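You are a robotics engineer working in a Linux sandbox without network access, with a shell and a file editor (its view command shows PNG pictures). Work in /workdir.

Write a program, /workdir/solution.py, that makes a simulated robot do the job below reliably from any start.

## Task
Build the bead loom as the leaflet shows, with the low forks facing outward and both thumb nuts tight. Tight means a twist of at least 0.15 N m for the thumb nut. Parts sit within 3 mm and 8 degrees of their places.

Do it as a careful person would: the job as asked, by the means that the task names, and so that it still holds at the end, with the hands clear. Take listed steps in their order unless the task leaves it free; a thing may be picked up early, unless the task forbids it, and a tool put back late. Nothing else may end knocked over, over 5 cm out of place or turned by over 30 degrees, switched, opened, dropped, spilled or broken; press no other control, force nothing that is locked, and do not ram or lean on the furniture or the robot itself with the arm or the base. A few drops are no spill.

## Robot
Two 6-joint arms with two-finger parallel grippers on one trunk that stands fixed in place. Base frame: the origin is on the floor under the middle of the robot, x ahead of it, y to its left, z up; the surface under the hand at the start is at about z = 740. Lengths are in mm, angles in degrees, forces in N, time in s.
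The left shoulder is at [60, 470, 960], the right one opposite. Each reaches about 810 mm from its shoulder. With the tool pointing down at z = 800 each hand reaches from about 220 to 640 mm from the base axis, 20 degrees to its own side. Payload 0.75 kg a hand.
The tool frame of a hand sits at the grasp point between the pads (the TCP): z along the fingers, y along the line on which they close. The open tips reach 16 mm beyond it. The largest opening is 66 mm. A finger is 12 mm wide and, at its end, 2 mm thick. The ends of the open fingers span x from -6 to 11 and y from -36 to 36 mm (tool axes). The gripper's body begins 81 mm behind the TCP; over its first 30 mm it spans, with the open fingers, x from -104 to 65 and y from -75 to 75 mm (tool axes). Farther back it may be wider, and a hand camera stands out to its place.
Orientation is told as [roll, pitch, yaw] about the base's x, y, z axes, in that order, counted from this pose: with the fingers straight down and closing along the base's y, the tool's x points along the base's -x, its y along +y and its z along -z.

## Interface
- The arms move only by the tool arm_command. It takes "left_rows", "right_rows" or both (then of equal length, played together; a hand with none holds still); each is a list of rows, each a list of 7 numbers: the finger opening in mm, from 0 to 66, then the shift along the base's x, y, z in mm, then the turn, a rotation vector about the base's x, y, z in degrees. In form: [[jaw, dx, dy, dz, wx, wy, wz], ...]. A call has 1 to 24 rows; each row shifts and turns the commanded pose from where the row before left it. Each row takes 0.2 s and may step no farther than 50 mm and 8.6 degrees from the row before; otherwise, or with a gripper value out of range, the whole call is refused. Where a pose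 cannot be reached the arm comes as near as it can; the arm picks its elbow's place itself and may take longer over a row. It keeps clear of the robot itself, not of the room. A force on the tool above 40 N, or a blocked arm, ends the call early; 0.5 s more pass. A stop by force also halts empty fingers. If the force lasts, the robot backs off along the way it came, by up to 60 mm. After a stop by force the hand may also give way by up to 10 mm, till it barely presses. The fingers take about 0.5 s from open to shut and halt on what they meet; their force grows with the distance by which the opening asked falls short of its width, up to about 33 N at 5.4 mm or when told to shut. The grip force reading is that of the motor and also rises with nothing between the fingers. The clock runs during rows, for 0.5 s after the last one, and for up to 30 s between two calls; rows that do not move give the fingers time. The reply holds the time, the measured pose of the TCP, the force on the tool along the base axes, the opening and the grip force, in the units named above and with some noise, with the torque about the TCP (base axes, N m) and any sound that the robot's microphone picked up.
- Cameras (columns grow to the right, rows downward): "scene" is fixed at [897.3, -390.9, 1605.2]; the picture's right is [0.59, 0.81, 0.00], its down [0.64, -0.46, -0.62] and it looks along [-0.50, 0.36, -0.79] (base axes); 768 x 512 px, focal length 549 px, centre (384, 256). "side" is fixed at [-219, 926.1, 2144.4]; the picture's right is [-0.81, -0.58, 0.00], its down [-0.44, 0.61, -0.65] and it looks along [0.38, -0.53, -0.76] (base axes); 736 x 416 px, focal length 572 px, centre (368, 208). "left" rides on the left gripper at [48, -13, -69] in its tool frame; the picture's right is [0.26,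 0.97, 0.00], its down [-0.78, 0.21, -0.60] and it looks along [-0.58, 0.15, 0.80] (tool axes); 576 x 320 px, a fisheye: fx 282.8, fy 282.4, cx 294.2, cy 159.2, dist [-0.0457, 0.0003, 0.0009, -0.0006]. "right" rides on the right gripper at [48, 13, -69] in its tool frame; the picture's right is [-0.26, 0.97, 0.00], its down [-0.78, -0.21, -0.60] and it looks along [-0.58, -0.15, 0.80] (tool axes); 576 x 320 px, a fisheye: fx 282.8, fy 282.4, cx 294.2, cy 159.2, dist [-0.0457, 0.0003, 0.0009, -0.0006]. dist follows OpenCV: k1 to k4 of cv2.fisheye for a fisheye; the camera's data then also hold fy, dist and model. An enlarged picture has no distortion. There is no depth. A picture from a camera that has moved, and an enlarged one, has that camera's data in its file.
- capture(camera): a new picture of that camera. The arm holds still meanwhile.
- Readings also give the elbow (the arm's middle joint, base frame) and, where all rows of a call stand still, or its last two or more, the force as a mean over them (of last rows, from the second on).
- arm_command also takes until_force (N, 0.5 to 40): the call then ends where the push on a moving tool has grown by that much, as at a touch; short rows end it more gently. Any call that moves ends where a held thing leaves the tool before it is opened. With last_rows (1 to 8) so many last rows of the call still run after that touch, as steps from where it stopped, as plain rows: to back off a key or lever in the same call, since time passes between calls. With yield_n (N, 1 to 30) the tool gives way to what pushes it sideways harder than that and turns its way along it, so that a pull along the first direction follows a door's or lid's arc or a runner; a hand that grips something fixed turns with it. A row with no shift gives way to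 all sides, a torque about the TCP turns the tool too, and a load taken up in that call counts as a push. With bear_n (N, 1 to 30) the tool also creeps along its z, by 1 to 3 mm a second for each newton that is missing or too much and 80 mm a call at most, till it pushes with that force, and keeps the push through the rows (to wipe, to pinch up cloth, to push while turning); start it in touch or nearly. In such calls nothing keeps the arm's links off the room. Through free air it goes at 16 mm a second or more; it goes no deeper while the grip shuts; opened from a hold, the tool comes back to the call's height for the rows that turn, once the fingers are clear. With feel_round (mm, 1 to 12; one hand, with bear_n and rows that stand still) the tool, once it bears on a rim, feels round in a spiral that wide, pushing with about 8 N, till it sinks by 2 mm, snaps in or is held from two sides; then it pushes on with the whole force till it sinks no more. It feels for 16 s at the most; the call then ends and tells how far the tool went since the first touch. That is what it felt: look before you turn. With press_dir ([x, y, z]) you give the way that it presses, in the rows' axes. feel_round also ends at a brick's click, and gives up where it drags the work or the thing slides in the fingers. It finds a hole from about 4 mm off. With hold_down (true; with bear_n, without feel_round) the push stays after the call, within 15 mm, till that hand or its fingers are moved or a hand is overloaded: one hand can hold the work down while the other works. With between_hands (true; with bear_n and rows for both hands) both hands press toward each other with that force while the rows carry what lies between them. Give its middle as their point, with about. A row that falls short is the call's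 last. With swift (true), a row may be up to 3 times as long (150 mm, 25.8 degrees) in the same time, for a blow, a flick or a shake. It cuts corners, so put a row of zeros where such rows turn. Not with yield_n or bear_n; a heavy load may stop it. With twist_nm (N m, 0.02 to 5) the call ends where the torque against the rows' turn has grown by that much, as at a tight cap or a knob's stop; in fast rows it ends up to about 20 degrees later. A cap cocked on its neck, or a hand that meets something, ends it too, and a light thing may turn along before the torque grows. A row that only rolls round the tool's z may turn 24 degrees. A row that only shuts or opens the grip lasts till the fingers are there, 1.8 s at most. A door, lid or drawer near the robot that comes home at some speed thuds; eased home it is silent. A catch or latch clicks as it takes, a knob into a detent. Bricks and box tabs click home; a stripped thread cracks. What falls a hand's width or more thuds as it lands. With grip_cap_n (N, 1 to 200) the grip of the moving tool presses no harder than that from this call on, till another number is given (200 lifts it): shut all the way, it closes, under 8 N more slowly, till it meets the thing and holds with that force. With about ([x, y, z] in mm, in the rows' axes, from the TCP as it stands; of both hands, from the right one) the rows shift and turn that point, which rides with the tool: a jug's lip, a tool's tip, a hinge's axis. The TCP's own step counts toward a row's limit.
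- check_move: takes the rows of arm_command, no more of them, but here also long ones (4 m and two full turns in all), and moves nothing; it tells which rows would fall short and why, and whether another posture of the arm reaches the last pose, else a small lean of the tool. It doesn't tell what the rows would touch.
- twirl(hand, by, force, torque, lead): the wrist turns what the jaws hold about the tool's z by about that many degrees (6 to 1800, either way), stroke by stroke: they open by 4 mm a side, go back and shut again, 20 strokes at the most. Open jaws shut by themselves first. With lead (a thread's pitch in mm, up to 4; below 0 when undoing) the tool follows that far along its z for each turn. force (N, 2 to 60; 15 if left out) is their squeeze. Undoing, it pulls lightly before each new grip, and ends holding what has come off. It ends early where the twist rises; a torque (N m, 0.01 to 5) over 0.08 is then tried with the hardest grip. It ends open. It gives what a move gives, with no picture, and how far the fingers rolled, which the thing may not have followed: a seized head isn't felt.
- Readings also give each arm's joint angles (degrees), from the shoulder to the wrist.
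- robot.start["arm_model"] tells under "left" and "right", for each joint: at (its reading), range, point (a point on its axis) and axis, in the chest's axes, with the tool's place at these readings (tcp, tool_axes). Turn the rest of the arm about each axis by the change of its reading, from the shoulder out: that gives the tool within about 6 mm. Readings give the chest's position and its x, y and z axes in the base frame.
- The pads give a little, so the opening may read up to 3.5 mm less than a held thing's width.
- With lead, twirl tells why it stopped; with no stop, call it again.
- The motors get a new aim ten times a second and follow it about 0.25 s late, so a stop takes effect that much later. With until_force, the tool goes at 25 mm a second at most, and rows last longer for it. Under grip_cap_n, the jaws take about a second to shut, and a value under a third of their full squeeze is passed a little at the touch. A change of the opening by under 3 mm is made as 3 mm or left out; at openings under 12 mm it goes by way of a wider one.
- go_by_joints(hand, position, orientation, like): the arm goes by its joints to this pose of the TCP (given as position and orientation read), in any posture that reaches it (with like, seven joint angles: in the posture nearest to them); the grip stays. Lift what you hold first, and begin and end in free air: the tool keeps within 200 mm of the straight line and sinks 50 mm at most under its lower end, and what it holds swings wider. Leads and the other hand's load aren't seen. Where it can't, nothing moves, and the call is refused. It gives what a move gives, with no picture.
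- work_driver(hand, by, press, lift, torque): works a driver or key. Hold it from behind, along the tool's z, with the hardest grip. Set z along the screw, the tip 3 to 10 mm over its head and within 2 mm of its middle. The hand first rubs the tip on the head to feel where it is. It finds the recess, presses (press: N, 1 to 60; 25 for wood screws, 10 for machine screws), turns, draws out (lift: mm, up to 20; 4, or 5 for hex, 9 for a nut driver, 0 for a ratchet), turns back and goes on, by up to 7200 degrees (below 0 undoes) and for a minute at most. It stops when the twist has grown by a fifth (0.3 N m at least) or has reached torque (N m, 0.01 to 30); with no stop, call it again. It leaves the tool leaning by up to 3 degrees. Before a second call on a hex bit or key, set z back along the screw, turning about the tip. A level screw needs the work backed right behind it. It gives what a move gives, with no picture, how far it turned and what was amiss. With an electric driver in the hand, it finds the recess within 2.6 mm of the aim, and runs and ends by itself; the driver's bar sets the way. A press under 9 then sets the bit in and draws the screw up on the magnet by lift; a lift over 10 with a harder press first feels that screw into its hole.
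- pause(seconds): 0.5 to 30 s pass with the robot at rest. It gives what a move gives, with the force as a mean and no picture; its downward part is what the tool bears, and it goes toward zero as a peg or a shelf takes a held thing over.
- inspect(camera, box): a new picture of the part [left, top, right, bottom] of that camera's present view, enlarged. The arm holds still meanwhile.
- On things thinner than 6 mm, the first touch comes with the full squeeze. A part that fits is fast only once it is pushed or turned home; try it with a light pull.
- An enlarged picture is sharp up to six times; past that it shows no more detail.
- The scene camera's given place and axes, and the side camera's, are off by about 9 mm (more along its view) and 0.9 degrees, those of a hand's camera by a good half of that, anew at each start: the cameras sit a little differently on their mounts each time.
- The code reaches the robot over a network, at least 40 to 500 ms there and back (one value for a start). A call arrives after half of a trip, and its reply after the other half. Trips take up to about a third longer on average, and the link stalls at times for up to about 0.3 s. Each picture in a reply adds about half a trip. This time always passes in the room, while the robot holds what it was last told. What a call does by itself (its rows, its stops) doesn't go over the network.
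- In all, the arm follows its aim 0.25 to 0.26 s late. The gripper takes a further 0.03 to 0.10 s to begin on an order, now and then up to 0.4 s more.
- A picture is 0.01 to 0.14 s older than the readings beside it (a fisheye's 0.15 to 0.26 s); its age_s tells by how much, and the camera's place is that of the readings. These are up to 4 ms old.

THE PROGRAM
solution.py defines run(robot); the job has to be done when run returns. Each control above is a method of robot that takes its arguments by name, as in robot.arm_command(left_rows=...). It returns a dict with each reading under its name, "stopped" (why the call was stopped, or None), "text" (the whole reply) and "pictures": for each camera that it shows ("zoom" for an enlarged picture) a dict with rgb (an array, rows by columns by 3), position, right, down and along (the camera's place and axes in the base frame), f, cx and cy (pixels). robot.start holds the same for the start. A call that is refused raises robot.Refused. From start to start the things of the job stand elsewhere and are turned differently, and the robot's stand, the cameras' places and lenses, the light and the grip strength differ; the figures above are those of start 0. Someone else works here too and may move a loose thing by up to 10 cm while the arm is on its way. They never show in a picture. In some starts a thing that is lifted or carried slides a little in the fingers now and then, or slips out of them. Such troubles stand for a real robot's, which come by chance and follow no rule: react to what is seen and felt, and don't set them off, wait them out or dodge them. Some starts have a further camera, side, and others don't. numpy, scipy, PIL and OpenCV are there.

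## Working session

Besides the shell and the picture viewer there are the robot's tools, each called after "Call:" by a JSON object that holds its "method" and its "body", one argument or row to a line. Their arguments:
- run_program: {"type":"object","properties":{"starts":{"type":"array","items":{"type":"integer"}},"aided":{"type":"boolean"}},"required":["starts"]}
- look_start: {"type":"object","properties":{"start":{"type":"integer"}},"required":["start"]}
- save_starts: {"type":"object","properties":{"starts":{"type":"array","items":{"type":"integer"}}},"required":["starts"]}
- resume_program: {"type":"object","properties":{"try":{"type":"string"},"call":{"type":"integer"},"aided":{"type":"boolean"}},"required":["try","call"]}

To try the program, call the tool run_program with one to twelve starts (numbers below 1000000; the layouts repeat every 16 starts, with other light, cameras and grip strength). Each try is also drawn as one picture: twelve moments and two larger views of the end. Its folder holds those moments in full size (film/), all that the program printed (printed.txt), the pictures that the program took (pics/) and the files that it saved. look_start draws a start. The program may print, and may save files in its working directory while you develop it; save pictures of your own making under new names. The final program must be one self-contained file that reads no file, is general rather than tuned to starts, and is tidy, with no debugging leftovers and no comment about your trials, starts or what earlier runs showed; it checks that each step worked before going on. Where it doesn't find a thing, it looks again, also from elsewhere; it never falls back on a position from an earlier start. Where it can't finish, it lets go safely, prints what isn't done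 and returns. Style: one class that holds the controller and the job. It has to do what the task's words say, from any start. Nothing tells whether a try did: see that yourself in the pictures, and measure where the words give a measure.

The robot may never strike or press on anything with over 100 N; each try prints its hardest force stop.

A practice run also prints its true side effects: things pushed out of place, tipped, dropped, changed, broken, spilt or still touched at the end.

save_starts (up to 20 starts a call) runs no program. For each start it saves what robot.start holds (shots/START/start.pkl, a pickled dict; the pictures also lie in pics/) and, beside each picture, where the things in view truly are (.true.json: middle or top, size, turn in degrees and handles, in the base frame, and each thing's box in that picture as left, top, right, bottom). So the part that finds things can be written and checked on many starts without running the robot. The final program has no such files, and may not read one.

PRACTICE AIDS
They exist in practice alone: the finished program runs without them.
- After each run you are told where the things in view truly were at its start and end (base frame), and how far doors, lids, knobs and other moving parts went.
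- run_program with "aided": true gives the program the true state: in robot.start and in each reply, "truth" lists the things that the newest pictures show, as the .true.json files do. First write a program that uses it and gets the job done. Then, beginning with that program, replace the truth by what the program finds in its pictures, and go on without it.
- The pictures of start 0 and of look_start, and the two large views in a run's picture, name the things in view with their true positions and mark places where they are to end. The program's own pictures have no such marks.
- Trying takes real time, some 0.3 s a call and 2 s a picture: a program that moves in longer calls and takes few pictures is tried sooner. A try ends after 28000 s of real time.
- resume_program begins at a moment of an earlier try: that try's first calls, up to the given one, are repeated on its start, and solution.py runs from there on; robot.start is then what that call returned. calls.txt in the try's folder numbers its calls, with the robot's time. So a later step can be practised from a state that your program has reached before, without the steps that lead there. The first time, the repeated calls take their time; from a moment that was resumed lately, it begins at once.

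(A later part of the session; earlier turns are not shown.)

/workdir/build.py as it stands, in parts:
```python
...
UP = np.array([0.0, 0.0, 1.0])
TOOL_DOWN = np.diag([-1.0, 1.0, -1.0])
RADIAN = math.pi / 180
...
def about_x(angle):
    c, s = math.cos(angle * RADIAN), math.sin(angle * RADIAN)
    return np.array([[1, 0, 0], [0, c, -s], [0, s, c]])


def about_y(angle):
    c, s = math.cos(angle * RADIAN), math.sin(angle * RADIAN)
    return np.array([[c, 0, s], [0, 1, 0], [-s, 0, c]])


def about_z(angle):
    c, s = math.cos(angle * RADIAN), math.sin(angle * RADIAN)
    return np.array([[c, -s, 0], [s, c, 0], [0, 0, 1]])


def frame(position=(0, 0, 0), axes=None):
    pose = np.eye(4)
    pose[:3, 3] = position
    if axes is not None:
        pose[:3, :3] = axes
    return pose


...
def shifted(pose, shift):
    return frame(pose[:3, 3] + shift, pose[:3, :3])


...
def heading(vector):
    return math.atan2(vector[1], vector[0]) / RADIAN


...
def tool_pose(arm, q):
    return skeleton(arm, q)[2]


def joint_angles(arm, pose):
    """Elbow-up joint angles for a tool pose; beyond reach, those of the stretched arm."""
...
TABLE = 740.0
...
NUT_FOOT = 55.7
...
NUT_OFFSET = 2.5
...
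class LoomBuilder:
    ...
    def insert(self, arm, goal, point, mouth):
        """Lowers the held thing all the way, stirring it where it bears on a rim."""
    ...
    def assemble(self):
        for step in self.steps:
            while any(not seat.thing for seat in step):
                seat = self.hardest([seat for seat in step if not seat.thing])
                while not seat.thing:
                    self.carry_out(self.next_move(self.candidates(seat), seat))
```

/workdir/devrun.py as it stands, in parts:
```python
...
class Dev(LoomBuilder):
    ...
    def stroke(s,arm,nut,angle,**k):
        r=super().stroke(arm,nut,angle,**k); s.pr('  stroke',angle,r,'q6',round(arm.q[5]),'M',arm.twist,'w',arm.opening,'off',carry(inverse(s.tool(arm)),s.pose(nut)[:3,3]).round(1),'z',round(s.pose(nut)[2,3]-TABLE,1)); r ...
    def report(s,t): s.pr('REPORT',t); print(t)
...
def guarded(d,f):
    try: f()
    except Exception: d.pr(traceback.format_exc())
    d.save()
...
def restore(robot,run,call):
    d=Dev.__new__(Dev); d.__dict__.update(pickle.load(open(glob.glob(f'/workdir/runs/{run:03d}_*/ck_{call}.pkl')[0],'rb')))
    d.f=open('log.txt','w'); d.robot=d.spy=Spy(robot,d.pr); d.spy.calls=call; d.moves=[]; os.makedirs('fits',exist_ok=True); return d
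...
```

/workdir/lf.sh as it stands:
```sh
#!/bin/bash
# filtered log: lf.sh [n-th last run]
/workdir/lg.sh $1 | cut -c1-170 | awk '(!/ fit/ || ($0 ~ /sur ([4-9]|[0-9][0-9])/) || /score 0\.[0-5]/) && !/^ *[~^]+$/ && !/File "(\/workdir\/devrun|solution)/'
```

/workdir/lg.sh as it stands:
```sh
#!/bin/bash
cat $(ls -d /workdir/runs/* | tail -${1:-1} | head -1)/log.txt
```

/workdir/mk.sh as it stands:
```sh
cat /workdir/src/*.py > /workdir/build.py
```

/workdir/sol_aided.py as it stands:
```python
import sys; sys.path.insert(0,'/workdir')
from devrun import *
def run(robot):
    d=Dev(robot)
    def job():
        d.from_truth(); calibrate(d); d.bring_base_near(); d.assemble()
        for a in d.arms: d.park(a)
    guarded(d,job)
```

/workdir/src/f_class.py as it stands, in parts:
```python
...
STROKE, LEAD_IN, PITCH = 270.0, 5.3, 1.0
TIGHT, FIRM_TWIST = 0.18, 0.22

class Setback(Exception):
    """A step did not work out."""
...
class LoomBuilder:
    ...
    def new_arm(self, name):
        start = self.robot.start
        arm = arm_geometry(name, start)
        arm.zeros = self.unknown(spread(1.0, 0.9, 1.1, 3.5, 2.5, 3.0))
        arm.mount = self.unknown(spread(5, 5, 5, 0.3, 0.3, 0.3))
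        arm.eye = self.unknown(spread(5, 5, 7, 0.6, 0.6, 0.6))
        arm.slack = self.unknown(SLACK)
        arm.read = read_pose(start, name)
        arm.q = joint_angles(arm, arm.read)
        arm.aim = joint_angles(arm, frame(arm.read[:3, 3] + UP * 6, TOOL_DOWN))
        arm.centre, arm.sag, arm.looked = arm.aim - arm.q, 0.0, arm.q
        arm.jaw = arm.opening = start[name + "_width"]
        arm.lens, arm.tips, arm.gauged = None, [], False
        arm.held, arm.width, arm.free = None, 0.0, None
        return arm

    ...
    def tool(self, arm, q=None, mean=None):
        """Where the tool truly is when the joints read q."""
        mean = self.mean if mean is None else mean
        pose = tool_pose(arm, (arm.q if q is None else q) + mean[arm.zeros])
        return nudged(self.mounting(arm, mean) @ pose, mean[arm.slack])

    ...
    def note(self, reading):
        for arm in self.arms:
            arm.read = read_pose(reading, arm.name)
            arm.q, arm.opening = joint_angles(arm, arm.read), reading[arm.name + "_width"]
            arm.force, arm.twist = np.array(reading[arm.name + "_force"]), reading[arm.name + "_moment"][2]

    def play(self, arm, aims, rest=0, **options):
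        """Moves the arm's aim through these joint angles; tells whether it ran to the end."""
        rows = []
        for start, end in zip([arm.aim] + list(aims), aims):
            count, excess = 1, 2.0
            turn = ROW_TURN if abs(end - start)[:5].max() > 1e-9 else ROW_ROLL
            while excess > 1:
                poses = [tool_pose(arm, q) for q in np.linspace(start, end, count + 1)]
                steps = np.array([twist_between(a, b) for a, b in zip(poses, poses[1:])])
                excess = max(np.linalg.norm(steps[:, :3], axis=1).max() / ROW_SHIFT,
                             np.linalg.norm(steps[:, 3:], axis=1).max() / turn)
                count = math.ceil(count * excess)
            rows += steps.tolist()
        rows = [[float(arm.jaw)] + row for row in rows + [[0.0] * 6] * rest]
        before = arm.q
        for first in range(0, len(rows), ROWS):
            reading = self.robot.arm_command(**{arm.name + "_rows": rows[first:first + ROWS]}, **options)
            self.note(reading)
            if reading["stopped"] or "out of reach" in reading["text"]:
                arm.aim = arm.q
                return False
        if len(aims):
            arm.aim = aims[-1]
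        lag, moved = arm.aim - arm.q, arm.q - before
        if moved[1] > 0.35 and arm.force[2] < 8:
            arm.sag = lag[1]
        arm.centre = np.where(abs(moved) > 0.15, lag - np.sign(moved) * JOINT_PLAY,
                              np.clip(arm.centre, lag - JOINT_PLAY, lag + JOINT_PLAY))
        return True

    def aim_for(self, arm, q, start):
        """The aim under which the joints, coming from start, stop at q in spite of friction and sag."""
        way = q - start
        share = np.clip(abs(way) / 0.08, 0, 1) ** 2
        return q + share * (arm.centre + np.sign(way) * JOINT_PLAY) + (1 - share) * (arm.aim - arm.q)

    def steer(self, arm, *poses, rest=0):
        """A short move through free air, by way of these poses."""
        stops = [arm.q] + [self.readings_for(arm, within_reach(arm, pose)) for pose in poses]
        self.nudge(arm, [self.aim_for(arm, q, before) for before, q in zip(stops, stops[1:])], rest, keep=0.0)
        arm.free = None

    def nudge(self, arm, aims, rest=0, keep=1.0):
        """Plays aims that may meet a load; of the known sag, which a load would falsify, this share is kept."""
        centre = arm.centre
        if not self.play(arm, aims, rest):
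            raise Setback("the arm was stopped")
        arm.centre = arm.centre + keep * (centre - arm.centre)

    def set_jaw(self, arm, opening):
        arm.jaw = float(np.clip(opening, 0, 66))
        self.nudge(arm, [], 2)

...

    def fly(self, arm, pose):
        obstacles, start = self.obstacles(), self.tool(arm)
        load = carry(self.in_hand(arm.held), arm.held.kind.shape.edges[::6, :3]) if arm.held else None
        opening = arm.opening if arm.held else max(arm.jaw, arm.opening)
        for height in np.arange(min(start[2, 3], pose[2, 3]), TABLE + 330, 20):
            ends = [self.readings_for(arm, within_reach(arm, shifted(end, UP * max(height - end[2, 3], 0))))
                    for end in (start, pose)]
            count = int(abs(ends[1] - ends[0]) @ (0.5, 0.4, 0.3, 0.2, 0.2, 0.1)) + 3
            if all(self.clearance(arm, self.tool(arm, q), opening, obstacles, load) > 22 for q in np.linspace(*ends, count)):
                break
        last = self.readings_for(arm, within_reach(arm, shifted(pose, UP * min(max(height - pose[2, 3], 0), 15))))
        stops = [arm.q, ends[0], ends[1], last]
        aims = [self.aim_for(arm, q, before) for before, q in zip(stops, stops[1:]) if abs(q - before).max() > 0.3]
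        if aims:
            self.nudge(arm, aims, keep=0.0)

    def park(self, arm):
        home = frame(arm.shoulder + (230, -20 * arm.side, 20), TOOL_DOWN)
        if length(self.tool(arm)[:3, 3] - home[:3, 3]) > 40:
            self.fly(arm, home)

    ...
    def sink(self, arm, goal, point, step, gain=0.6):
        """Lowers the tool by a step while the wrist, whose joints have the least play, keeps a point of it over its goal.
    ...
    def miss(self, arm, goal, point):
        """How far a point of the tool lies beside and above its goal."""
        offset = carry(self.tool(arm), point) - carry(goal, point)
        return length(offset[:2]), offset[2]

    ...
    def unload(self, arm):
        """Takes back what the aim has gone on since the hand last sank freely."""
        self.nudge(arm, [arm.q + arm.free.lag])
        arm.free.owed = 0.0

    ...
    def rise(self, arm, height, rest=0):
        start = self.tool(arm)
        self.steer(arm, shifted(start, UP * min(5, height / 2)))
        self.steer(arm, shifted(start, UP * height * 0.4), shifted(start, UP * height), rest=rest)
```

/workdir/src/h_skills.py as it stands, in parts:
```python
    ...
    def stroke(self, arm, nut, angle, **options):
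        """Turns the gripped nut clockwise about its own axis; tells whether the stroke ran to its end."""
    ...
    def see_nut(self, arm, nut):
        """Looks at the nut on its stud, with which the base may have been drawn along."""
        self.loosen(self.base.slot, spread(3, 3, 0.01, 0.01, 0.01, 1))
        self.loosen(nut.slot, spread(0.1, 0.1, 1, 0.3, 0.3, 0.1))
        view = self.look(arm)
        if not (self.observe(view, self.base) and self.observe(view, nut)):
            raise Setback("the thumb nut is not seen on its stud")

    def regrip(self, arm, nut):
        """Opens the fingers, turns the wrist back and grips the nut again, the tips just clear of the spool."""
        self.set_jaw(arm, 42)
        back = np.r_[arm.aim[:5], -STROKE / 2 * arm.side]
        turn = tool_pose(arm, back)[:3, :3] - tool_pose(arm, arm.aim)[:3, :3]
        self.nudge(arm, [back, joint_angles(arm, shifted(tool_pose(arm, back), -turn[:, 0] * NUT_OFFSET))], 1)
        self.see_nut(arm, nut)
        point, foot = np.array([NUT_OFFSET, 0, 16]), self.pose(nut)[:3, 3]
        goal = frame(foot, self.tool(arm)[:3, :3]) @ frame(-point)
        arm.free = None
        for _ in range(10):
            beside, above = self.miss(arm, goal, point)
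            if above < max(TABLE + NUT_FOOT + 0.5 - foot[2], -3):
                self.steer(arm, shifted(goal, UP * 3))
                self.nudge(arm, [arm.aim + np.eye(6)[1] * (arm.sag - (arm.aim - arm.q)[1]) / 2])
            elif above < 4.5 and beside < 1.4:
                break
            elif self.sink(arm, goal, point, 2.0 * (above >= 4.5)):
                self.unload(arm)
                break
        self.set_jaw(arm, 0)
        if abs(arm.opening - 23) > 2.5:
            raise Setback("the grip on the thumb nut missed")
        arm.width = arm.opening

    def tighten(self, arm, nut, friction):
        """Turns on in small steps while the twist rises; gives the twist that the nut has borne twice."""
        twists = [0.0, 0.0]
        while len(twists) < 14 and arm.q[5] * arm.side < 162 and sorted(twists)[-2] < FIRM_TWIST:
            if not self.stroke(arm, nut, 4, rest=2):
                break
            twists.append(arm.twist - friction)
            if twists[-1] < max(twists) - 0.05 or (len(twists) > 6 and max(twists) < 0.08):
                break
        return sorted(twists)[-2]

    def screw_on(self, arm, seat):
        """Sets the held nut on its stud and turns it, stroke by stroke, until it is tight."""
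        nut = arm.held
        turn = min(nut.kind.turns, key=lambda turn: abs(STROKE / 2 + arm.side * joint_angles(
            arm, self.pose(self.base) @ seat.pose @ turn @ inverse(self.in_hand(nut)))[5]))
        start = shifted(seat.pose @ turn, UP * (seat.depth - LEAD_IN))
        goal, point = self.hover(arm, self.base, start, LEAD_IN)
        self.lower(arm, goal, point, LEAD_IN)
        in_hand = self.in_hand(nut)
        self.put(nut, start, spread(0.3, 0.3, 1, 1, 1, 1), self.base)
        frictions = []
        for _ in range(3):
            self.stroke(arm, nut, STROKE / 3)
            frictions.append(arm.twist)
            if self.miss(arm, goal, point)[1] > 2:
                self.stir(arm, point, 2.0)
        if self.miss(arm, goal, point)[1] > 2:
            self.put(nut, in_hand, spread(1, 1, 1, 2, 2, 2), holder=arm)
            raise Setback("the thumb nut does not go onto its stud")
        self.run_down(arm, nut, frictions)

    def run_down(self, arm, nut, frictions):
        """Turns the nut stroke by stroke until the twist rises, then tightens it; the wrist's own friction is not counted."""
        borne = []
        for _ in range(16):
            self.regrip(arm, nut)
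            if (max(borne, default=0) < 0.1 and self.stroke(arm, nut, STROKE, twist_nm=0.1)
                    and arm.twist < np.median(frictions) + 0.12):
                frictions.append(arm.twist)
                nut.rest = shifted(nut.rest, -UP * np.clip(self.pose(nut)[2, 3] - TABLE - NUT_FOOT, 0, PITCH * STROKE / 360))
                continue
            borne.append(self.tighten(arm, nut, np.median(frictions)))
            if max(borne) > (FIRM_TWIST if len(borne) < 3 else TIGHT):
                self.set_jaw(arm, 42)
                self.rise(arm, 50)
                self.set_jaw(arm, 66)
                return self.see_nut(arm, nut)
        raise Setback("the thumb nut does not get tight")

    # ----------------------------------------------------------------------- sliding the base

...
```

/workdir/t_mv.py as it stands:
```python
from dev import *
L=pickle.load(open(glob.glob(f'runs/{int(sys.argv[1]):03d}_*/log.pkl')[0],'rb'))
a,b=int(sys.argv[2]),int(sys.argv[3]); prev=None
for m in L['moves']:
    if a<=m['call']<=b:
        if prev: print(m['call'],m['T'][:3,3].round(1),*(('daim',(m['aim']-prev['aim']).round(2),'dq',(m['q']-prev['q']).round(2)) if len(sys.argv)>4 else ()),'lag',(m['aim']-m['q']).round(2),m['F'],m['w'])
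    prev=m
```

```bash
cd /workdir && python3 - <<'EOF'
s=open('src/f_class.py').read()
s=s.replace('''            arm.force, arm.twist = np.array(reading[arm.name + "_force"]), reading[arm.name + "_moment"][2]
''','''            arm.force, arm.twist = np.array(reading[arm.name + "_force"]), -arm.read[:3, 2] @ reading[arm.name + "_moment"]
            arm.joints = list(reading[arm.name + "_joint angles"])
''')
s=s.replace('''                arm.aim = arm.q
                return False
''','''                self.take_aim(arm)
                return False
''')
s=s.replace('''    def aim_for(self''','''    def take_aim(self, arm):
        """A call that ends early leaves the commanded pose unknown; this sets it to hold the arm where it is."""
        arm.aim = arm.q + arm.centre
        pose = tool_pose(arm, arm.aim)
        axes = pose[:3, :3] @ TOOL_DOWN
        angles = [heading(axes[2, :0:-1]), -math.asin(axes[2, 0]) / RADIAN, heading(axes[:2, 0])]
        try:
            self.note(self.robot.go_by_joints(hand=arm.name, position=pose[:3, 3].tolist(), orientation=angles, like=arm.joints))
            arm.adrift = False
        except self.robot.Refused:
            arm.aim, arm.adrift = arm.q, True

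    def aim_for(self''')
s=s.replace("arm.held, arm.width, arm.free = None, 0.0, None","arm.held, arm.width, arm.free, arm.adrift = None, 0.0, None, False")
s=s.replace('''        if aims:
            self.nudge(arm, aims, keep=0.0)
''','''        if aims:
            self.nudge(arm, aims, keep=0.0)
        if arm.adrift:
            self.take_aim(arm)
''')
s=s.replace("TIGHT, FIRM_TWIST = 0.18, 0.22","TIGHT, FIRM_TWIST = 0.17, 0.21")
open('src/f_class.py','w').write(s)
s=open('src/h_skills.py').read()
old=s[s.index('    def regrip(self'):s.index('    def tighten')]
new='''    def regrip(self, arm, nut):
        """Opens the fingers, turns the wrist back and grips the nut again, the tips just clear of the spool.

        Gives the twist that the empty wrist needed, which is its own friction."""
        self.set_jaw(arm, 42)
        back = np.r_[arm.aim[:5], -STROKE / 2 * arm.side]
        turn = tool_pose(arm, back)[:3, :3] - tool_pose(arm, arm.aim)[:3, :3]
        self.nudge(arm, [back, joint_angles(arm, shifted(tool_pose(arm, back), -turn[:, 0] * NUT_OFFSET))], 1)
        friction = -arm.twist
        self.see_nut(arm, nut)
        point, foot = np.array([NUT_OFFSET, 0, 16]), self.pose(nut)[:3, 3]
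        goal = frame(foot, self.tool(arm)[:3, :3]) @ frame(-point)
        arm.free = None
        for count in range(18):
            beside, above = self.miss(arm, goal, point)
            if above < max(TABLE + NUT_FOOT + 0.5 - foot[2], -3):
                self.steer(arm, shifted(goal, UP * 3))
                self.nudge(arm, [arm.aim + np.eye(6)[1] * (arm.sag - (arm.aim - arm.q)[1]) / 2])
            elif above < 4.2 + count / 10 and beside < 1.3 + count / 15:
                break
            elif self.sink(arm, goal, point, 2.0 * (above >= 4.2)):
                self.unload(arm)
                break
        beside, above = self.miss(arm, goal, point)
        if above < 7 and beside < 3:
            self.set_jaw(arm, 0)
        if abs(arm.opening - 23) > 2.5:
            raise Setback("the grip on the thumb nut missed")
        arm.width = arm.opening
        return friction

'''
s=s.replace(old,new)
s=s.replace("sorted(twists)[-2] < FIRM_TWIST:","sorted(twists)[-2] < FIRM_TWIST + 0.02:")
s=s.replace("max(twists) - 0.05 or (len(twists) > 6 and max(twists) < 0.08)","max(twists) - 0.04 or (len(twists) > 6 and max(twists) < 0.12)")
old=s[s.index('    def run_down(self'):s.index('    # ----------------------------------------------------------------------- sliding the base')]
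new='''    def run_down(self, arm, nut):
        """Turns the nut stroke by stroke until the twist rises, then tightens it."""
        frictions, borne = [], []
        for _ in range(16):
            frictions.append(self.regrip(arm, nut))
            friction = max(np.median(frictions), 0.05)
            if max(borne, default=0) < 0.14 and self.stroke(arm, nut, STROKE, twist_nm=0.1) and arm.twist < friction + 0.15:
                nut.rest = shifted(nut.rest, -UP * np.clip(self.pose(nut)[2, 3] - TABLE - NUT_FOOT, 0, PITCH * STROKE / 360))
                continue
            borne.append(self.tighten(arm, nut, friction))
            if max(borne) > (FIRM_TWIST if len(borne) < 3 else TIGHT):
                self.set_jaw(arm, 42)
                self.rise(arm, 50)
                self.set_jaw(arm, 66)
                return self.see_nut(arm, nut)
        raise Setback("the thumb nut does not get tight")

'''
s=s.replace(old,new)
s=s.replace("self.run_down(arm, nut, frictions)","self.run_down(arm, nut)")
s=s.replace("        frictions = []\n        for _ in range(3):","        for _ in range(3):").replace("            frictions.append(arm.twist)\n            if self.miss","            if self.miss")
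open('src/h_skills.py','w').write(s)
s=open('devrun.py').read()
s=s.replace("'M',arm.twist,","'M',round(arm.twist,2),")
open('devrun.py','w').write(s)
EOF
sh mk.sh; cp sol_aided.py solution.py; python3 -c "
import solution
from dev import *
R=about_z(40)@about_y(20)@about_x(-15); print(heading(R[2,:0:-1]),-math.asin(R[2,0])/RADIAN,heading(R[:2,0]))"
```

```text
-14.999999999999998 20.0 40.0
```

Call:
{"method": "run_program", "body": {
  "starts": [1],
  "aided": true
}}

```text
start 1: the program ran to its end; ended at 462 s after 299 calls; force stops 0; side effects: none; picture: runs/026_start1/film.png
truly, at the start (base frame, mm): loom base middle [465.0, 56.0, 773.0], turned 71.0 degrees; loom upright middle [485.0, 403.0, 790.0], turned -113.0 degrees; loom upright middle [419.0, 431.0, 790.0], turned -113.0 degrees; loom upright middle [448.0, 314.0, 790.0], turned -113.0 degrees; loom upright middle [381.0, 342.0, 790.0], turned -113.0 degrees; warp roller middle [511.0, -214.0, 761.0], turned -86.0 degrees; spring bar middle [514.0, -265.0, 759.0], turned -86.0 degrees; warp roller middle [517.0, -314.0, 761.0], turned -86.0 degrees; spring bar middle [521.0, -364.0, 759.0], turned -86.0 degrees; teal thread spool middle [276.0, 166.0, 758.0], turned -124.0 degrees; red thread spool middle [307.0, -426.0, 758.0], turned -23.0 degrees; bead cup middle [365.0, -366.0, 754.0], turned 90.0 degrees; thumb nut middle [300.0, 396.0, 746.0], turned -93.0 degrees; thumb nut middle [303.0, -209.0, 746.0], turned 19.0 degrees; parts block middle [435.0, 376.0, 749.0], turned -113.0 degrees
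truly, at the end (base frame, mm): loom base middle [377.0, -24.0, 773.0], turned 73.0 degrees; loom upright middle [485.0, 403.0, 790.0], turned -113.0 degrees; loom upright middle [419.0, 431.0, 790.0], turned -113.0 degrees; loom upright middle [448.0, 314.0, 790.0], turned -113.0 degrees; loom upright middle [381.0, 342.0, 790.0], turned -113.0 degrees; warp roller middle [511.0, -214.0, 761.0], turned -86.0 degrees; spring bar middle [514.0, -265.0, 759.0], turned -86.0 degrees; warp roller middle [517.0, -314.0, 761.0], turned -86.0 degrees; spring bar middle [521.0, -364.0, 759.0], turned -86.0 degrees; teal thread spool middle [417.0, -107.0, 778.0], turned -151.0 degrees; red thread spool middle [436.0, -44.0, 778.0], turned 148.0 degrees; bead cup middle [365.0, -366.0, 754.0], turned 90.0 degrees; thumb nut middle [307.0, 413.0, 752.0], turned -24.0 degrees; thumb nut middle [436.0, -44.0, 802.0], turned 130.0 degrees; parts block middle [435.0, 376.0, 749.0], turned -113.0 degrees; white earring box middle [372.0, -768.0, 753.0], turned -94.0 degrees
```

```bash
cd /workdir; ./lf.sh | grep -v "stroke 90\|stroke 270.0 True" | tail -n +20 | head -150
```

```text
[171]   misfit teal spool [1.3 1.9]
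[171] MOVE thumb nut [ 303. -209.  740.] right lean 0 w 24 cost 1.2 to seat [ -2. -62.  56.]
[181]   settle 0 [ 0.31 -0.22] rot [-0.2 -0.3 -0. ] 6 calls
[196]   settle 7.3 [0.64 4.65] rot [-0.1  0.2 -1.1] 6 calls
[200]   lower [1.53 0.29] F [-1.7 -0.3  9.7] 4 calls
[276]   !! arm_command stopped in row 3 (right hand): the torque grew by the amount asked; the commanded pose is now the measured one ['stopped in row 3 (right hand): the
[277]   stroke 270.0 False q6 -128 M 0.12 w 22.4 off [ 0.6 -0.3 21.2] z 55.6
[278]   stroke 4 True q6 -124 M 0.31 w 22.4 off [ 0.2 -0.4 21.2] z 55.6
[279]   stroke 4 True q6 -120 M 0.29 w 22.4 off [-0.1 -0.2 21.2] z 55.6
[280]   stroke 4 True q6 -116 M 0.29 w 22.4 off [-0.6 -0.2 21.2] z 55.6
[281]   stroke 4 True q6 -112 M 0.27 w 22.7 off [-1.3 -0.2 21.2] z 55.6
[286]   misfit thumb nut [1.  0.6]
[286] MOVE thumb nut [300. 396. 740.] left lean 0 w 24 cost 4.3 to base [-10.  75.  18.]
[295]   settle 0 [1.12 0.47] rot [ 0.4 -0.  -0.7] 4 calls
[298]   !! arm_command stopped in row 2 (left hand): the held thing left the tool; the commanded pose is now the measured one ['stopped in row 2 (left hand): the held thi
[299] Traceback (most recent call last):
    try: f()
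    d.from_truth(); calibrate(d); d.bring_base_near(); d.assemble()
  File "/workdir/build.py", line 1614, in assemble
    self.carry_out(self.next_move(self.candidates(seat), seat))
    checkpoint(s); s.pr('MOVE',m.thing.name,s.pose(m.thing)[:3,3].round(),m.arm.name,'lean',m.grip.lean,'w',m.grip.width,'cost',round(m.cost,1),'to','seat' if m.seat else
                                                                                                                                                                          
  File "/workdir/build.py", line 1400, in carry_out
    self.take(move)
  File "/workdir/build.py", line 1331, in take
    self.rise(arm, 45)
  File "/workdir/build.py", line 1125, in rise
    self.steer(arm, shifted(start, UP * height * 0.4), shifted(start, UP * height), rest=rest)
  File "/workdir/build.py", line 992, in steer
    self.nudge(arm, [self.aim_for(arm, q, before) for before, q in zip(stops, stops[1:])], rest, keep=0.0)
  File "/workdir/build.py", line 999, in nudge
    raise Setback("the arm was stopped")
dev.Setback: the arm was stopped

[299] left zeros [-0.42 -0.37  0.74  1.75 -1.4   3.17] mount [-1.32  1.6  -2.16 -0.05 -0.17  0.04] eye [-2.3  -3.42 -1.77 -0.1   0.48 -0.03]
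[299] right zeros [-1.19 -0.34  0.23  4.88 -1.17 -2.98] mount [-2.69 -5.19 -2.66  0.19 -0.04 -0.11] eye [ 3.57  3.94 -0.32 -0.46 -0.31  0.49]
[299] base [376.7 -24.1 740. ] [ 0. -0. 73.]
[299] parts block [434.8 376.2 740. ] [   0.    0. -113.]
[299] bar cradle [ 515.8 -289.2  740. ] [  0.   0. -86.]
[299] teal spool [ 417.2 -106.9  760.6] [-0.2 -1.9 43. ]
[299] red spool [435.4 -43.5 760.9] [  2.   -0.6 178. ]
[299] thumb nut [301.6 395.5 786.3] [  0.1  -0.8 -19.1]
[299] thumb nut [436.3 -44.2 796.2] [  0.7  -0.6 178. ]
[299] bead cup [ 365. -366.  740.] [ 0.  0. 90.]
[299] upright [449.2 317.9 758. ] [   0.    0. -113.]
[299] upright [382.9 346.1 758. ] [   0.    0. -113.]
[299] upright [486.7 406.3 758. ] [   0.    0. -113.]
[299] upright [420.4 434.4 758. ] [   0.    0. -113.]
[299] warp roller [ 510.5 -214.4  761. ] [  0.   0. -86.]
[299] warp roller [ 517.5 -314.2  761. ] [  0.   0. -86.]
[299] spring bar [ 514.  -264.3  759. ] [  0.   0. -86.]
[299] spring bar [ 521.  -364.1  759. ] [  0.   0. -86.]
```

```bash
cd /workdir && python3 t_mv.py 26 288 300; ./lg.sh | grep '!!' | tail -1 | cut -c1-700; ./lg.sh | grep "stroke 270\|stroke 90" | cut -c1-100; ls runs/026_start1/film | tail -4; cat runs/026_start1/printed.txt | tail
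```

```text
288 [299.7 395.4 828.3] lag [ 0.82 -0.03  0.51 -0.52 -0.92  1.31] [1.5, -0.2, 2.4] 65.9
289 [302.9 394.8 829.9] lag [ 0.74 -1.08  0.31 -0.57 -0.53  1.21] [6.2, -0.6, -2.6] 65.9
291 [301.2 395.5 778. ] lag [ 0.56  0.07  0.35 -0.39 -0.73  1.24] [1.3, -0.8, 2.8] 40.0
292 [301.6 395.5 768.5] lag [ 0.62 -0.22  0.47 -0.77 -0.76  1.46] [0.9, -0.3, 3.7] 40.0
293 [302.2 395.3 764.4] lag [ 0.54 -0.11  0.3  -0.75 -0.42  1.23] [2.8, 0.3, 3.3] 40.0
294 [301.5 395.4 761.6] lag [ 0.56 -0.19  0.24 -1.09 -0.4   1.43] [0.6, 1.1, 3.7] 40.0
295 [301.7 396.5 759.5] lag [ 0.57 -0.18  0.18 -0.59 -0.45  1.19] [1.4, 0.4, 2.3] 40.0
296 [301.5 396.1 759.3] lag [ 0.55 -0.22  0.18 -0.82 -0.41  1.28] [0.5, 0.6, 4.4] 22.4
297 [302.  395.7 765.5] lag [ 0.46 -1.33  0.21 -0.7  -0.55  0.96] [2.2, 0.1, -5.9] 22.4
299 [302.8 395.  805.6] lag [ 0.3  -0.56 -0.16 -0.21 -0.34  0.49] [0.1, 1.1, 0.1] 0.0
[298]   !! arm_command stopped in row 2 (left hand): the held thing left the tool; the commanded pose is now the measured one ['stopped in row 2 (left hand): the held thing left the tool; the commanded pose is now the measured one']
[201]   stroke 90.0 True q6 -36 M 0.13 w 23.0 off [ 1.9  1.2 18.6] z 61.6
[202]   stroke 90.0 True q6 54 M 0.11 w 23.0 off [ 3.  -0.3 18.1] z 61.6
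[203]   stroke 90.0 True q6 144 M 0.1 w 23.0 off [ 1.6 -1.  17.1] z 61.6
[212]   stroke 270.0 True q6 135 M 0.14 w 22.4 off [ 1.4 -1.2 17.1] z 60.4
[219]   stroke 270.0 True q6 134 M 0.13 w 22.4 off [ 3.7  0.5 16.9] z 59.8
[226]   stroke 270.0 True q6 134 M 0.11 w 22.4 off [ 1.5 -0.8 17.9] z 59.1
[232]   stroke 270.0 True q6 134 M 0.12 w 22.4 off [ 4.1  1.  17.9] z 58.4
[242]   stroke 270.0 True q6 134 M 0.14 w 22.4 off [ 1.8  0.3 14.4] z 58.0
[248]   stroke 270.0 True q6 134 M 0.09 w 22.4 off [ 1.   0.3 14.8] z 57.1
[261]   stroke 270.0 True q6 134 M 0.19 w 22.4 off [ 1.5  0.4 17.8] z 56.3
[277]   stroke 270.0 False q6 -128 M 0.12 w 22.4 off [ 0.6 -0.3 21.2] z 55.6
08_238s.png
09_305s.png
10_387s.png
11_462s.png
```

View /workdir/runs/026_start1/film.png

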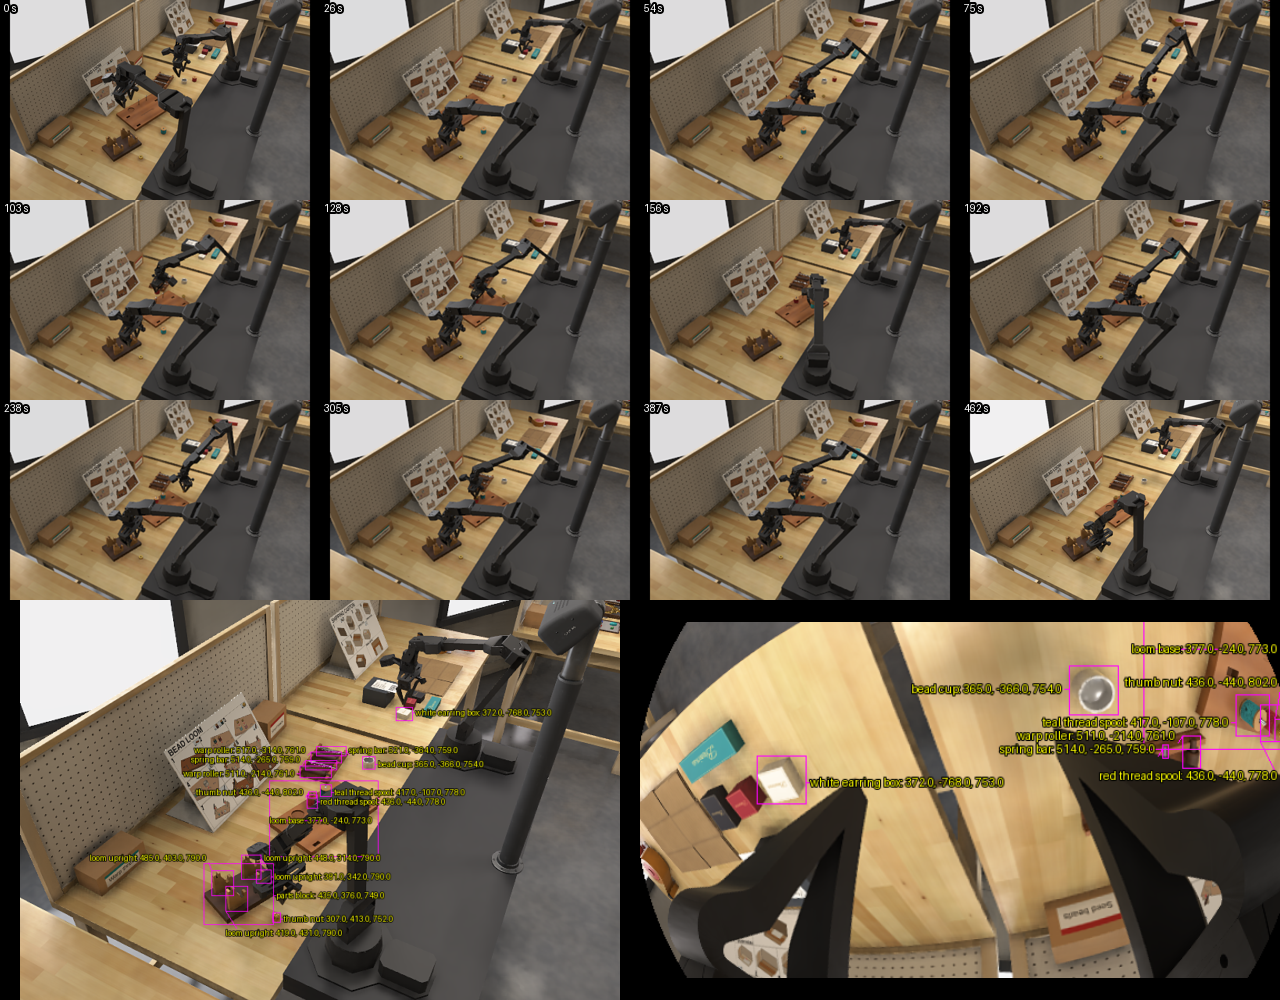

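```bash
cd /workdir && python3 - <<'EOF'
s=open('src/f_class.py').read()
s=s.replace('''                self.take_aim(arm)
                return False
''','''                for either in self.arms:
                    either.adrift = True
                self.take_aim(arm)
                return False
''')
s=s.replace('''        if arm.adrift:
            self.take_aim(arm)
''','')
s=s.replace('''    def fly(self, arm, pose):
''','''    def fly(self, arm, pose):
        if arm.adrift:
            self.take_aim(arm)
''')
s=s.replace('''            arm.aim, arm.adrift = arm.q, True
''','''            arm.aim = arm.q
''')
s=s.replace("A call that ends early leaves the commanded pose unknown; this sets it to hold the arm where it is.","A call that ends early leaves the commanded poses unknown; this sets one to hold its arm where it is.")
open('src/f_class.py','w').write(s)
EOF
sh mk.sh; cat > solution.py <<'EOF'
import sys; sys.path.insert(0,'/workdir')
from devrun import *
def run(robot):
    d=restore(robot,26,286); d.arms[0].adrift=True
    def job():
        d.assemble()
        for a in d.arms: d.park(a)
    guarded(d,job)
EOF
python3 -c "import solution"
```

```text
(no output)
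```

Call:
{"method": "resume_program", "body": {
  "try": "026_start1",
  "call": 286,
  "aided": true
}}

```text
start 1: the program ran to its end; ended at 465 s after 16 calls; force stops 0; side effects: none; picture: runs/027_start1/film.png
truly, at the start (base frame, mm): loom base middle [465.0, 56.0, 773.0], turned 71.0 degrees; loom upright middle [485.0, 403.0, 790.0], turned -113.0 degrees; loom upright middle [419.0, 431.0, 790.0], turned -113.0 degrees; loom upright middle [448.0, 314.0, 790.0], turned -113.0 degrees; loom upright middle [381.0, 342.0, 790.0], turned -113.0 degrees; warp roller middle [511.0, -214.0, 761.0], turned -86.0 degrees; spring bar middle [514.0, -265.0, 759.0], turned -86.0 degrees; warp roller middle [517.0, -314.0, 761.0], turned -86.0 degrees; spring bar middle [521.0, -364.0, 759.0], turned -86.0 degrees; teal thread spool middle [276.0, 166.0, 758.0], turned -124.0 degrees; red thread spool middle [307.0, -426.0, 758.0], turned -23.0 degrees; bead cup middle [365.0, -366.0, 754.0], turned 90.0 degrees; thumb nut middle [300.0, 396.0, 746.0], turned -93.0 degrees; thumb nut middle [303.0, -209.0, 746.0], turned 19.0 degrees; parts block middle [435.0, 376.0, 749.0], turned -113.0 degrees
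truly, at the end (base frame, mm): loom base middle [377.0, -24.0, 773.0], turned 73.0 degrees; loom upright middle [485.0, 403.0, 790.0], turned -113.0 degrees; loom upright middle [419.0, 431.0, 790.0], turned -113.0 degrees; loom upright middle [448.0, 314.0, 790.0], turned -113.0 degrees; loom upright middle [381.0, 342.0, 790.0], turned -113.0 degrees; warp roller middle [511.0, -214.0, 761.0], turned -86.0 degrees; spring bar middle [514.0, -265.0, 759.0], turned -86.0 degrees; warp roller middle [517.0, -314.0, 761.0], turned -86.0 degrees; spring bar middle [521.0, -364.0, 759.0], turned -86.0 degrees; teal thread spool middle [417.0, -107.0, 778.0], turned -151.0 degrees; red thread spool middle [436.0, -44.0, 778.0], turned 148.0 degrees; bead cup middle [365.0, -366.0, 754.0], turned 90.0 degrees; thumb nut middle [304.0, 408.0, 746.0], turned -79.0 degrees; thumb nut middle [436.0, -44.0, 802.0], turned 130.0 degrees; parts block middle [435.0, 376.0, 749.0], turned -113.0 degrees; white earring box middle [372.0, -768.0, 753.0], turned -94.0 degrees
```

```bash
cd /workdir; ./lf.sh | grep -v "stroke 90\|stroke 270.0 True" | head -120
```

```text
[286] MOVE thumb nut [300. 396. 740.] left lean 0 w 24 cost 4.3 to base [-10.  75.  18.]
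[297]   settle 0 [1.05 0.49] rot [-0.5 -0.4  1.2] 5 calls
[301]   !! arm_command stopped in row 1 (left hand): the held thing left the tool; the commanded pose is now the measured one ['stopped in row 1 (left hand): the held thi
[302] Traceback (most recent call last):
    try: f()
    d.assemble()
  File "/workdir/build.py", line 1616, in assemble
    self.carry_out(self.next_move(self.candidates(seat), seat))
    checkpoint(s); s.pr('MOVE',m.thing.name,s.pose(m.thing)[:3,3].round(),m.arm.name,'lean',m.grip.lean,'w',m.grip.width,'cost',round(m.cost,1),'to','seat' if m.seat else
                                                                                                                                                                          
  File "/workdir/build.py", line 1407, in carry_out
    self.insert(arm, *self.hover(arm, move.parent, move.pose @ move.end, mouth), mouth)
  File "/workdir/build.py", line 1353, in hover
    self.travel(arm, shifted(goal(), UP * (mouth + 48)), 1)
  File "/workdir/build.py", line 1026, in travel
    self.fly(arm, pose)
  File "/workdir/build.py", line 1045, in fly
    self.nudge(arm, aims, keep=0.0)
  File "/workdir/build.py", line 1001, in nudge
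    raise Setback("the arm was stopped")
dev.Setback: the arm was stopped

[302] left zeros [-0.42 -0.39  0.73  1.74 -1.39  3.17] mount [-1.35  1.61 -2.35 -0.05 -0.17  0.04] eye [-2.31 -3.42 -1.77 -0.1   0.48 -0.03]
[302] right zeros [-1.19 -0.34  0.23  4.88 -1.17 -2.98] mount [-2.68 -5.2  -2.66  0.19 -0.05 -0.11] eye [ 3.57  3.94 -0.32 -0.46 -0.31  0.49]
[302] base [376.7 -24.1 740. ] [ 0. -0. 73.]
[302] parts block [434.8 376.2 740. ] [   0.    0. -113.]
[302] bar cradle [ 515.8 -289.2  740. ] [  0.   0. -86.]
[302] teal spool [ 417.2 -106.9  760.6] [-0.3 -1.9 43. ]
[302] red spool [435.4 -43.5 760.9] [  2.   -0.6 178. ]
[302] thumb nut [299.1 395.9 789.3] [ -0.1   0.3 -18.1]
[302] thumb nut [436.3 -44.3 796.2] [  0.7  -0.6 178. ]
[302] bead cup [ 365. -366.  740.] [ 0.  0. 90.]
[302] upright [449.2 317.9 758. ] [   0.    0. -113.]
[302] upright [382.9 346.1 758. ] [   0.    0. -113.]
[302] upright [486.7 406.3 758. ] [   0.    0. -113.]
[302] upright [420.4 434.4 758. ] [   0.    0. -113.]
[302] warp roller [ 510.5 -214.4  761. ] [  0.   0. -86.]
[302] warp roller [ 517.5 -314.2  761. ] [  0.   0. -86.]
[302] spring bar [ 514.  -264.3  759. ] [  0.   0. -86.]
[302] spring bar [ 521.  -364.1  759. ] [  0.   0. -86.]
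```

```bash
cd /workdir && ls && wc -l src/*
```

```text
__pycache__
an1.py
an2.py
an3.py
an4.py
build.py
cal11.py
dev.py
devrun.py
last.sh
lay.py
lf.sh
lg.sh
lib.py
mk.sh
mont.py
old_skills.py
ortho.py
pics
plot.py
runs
shots
showp.py
sol_aided.py
solution.py
src
start0
t_arm.py
t_arm2.py
t_arm3.py
t_base.py
t_base2.py
t_base3.py
t_c.py
t_f4.py
t_fing.py
t_fing2.py
t_fing3.py
t_install.py
t_motion.py
t_mv.py
t_p1.py
t_p2.py
t_p3.py
t_p4.py
t_plan.py
t_slab.py
v
   11 src/a_head.py
  145 src/b_geom.py
  189 src/c_shapes.py
  195 src/d_sight.py
  179 src/e_plan.py
  408 src/f_class.py
  178 src/g_choose.py
  311 src/h_skills.py
 1616 total
```

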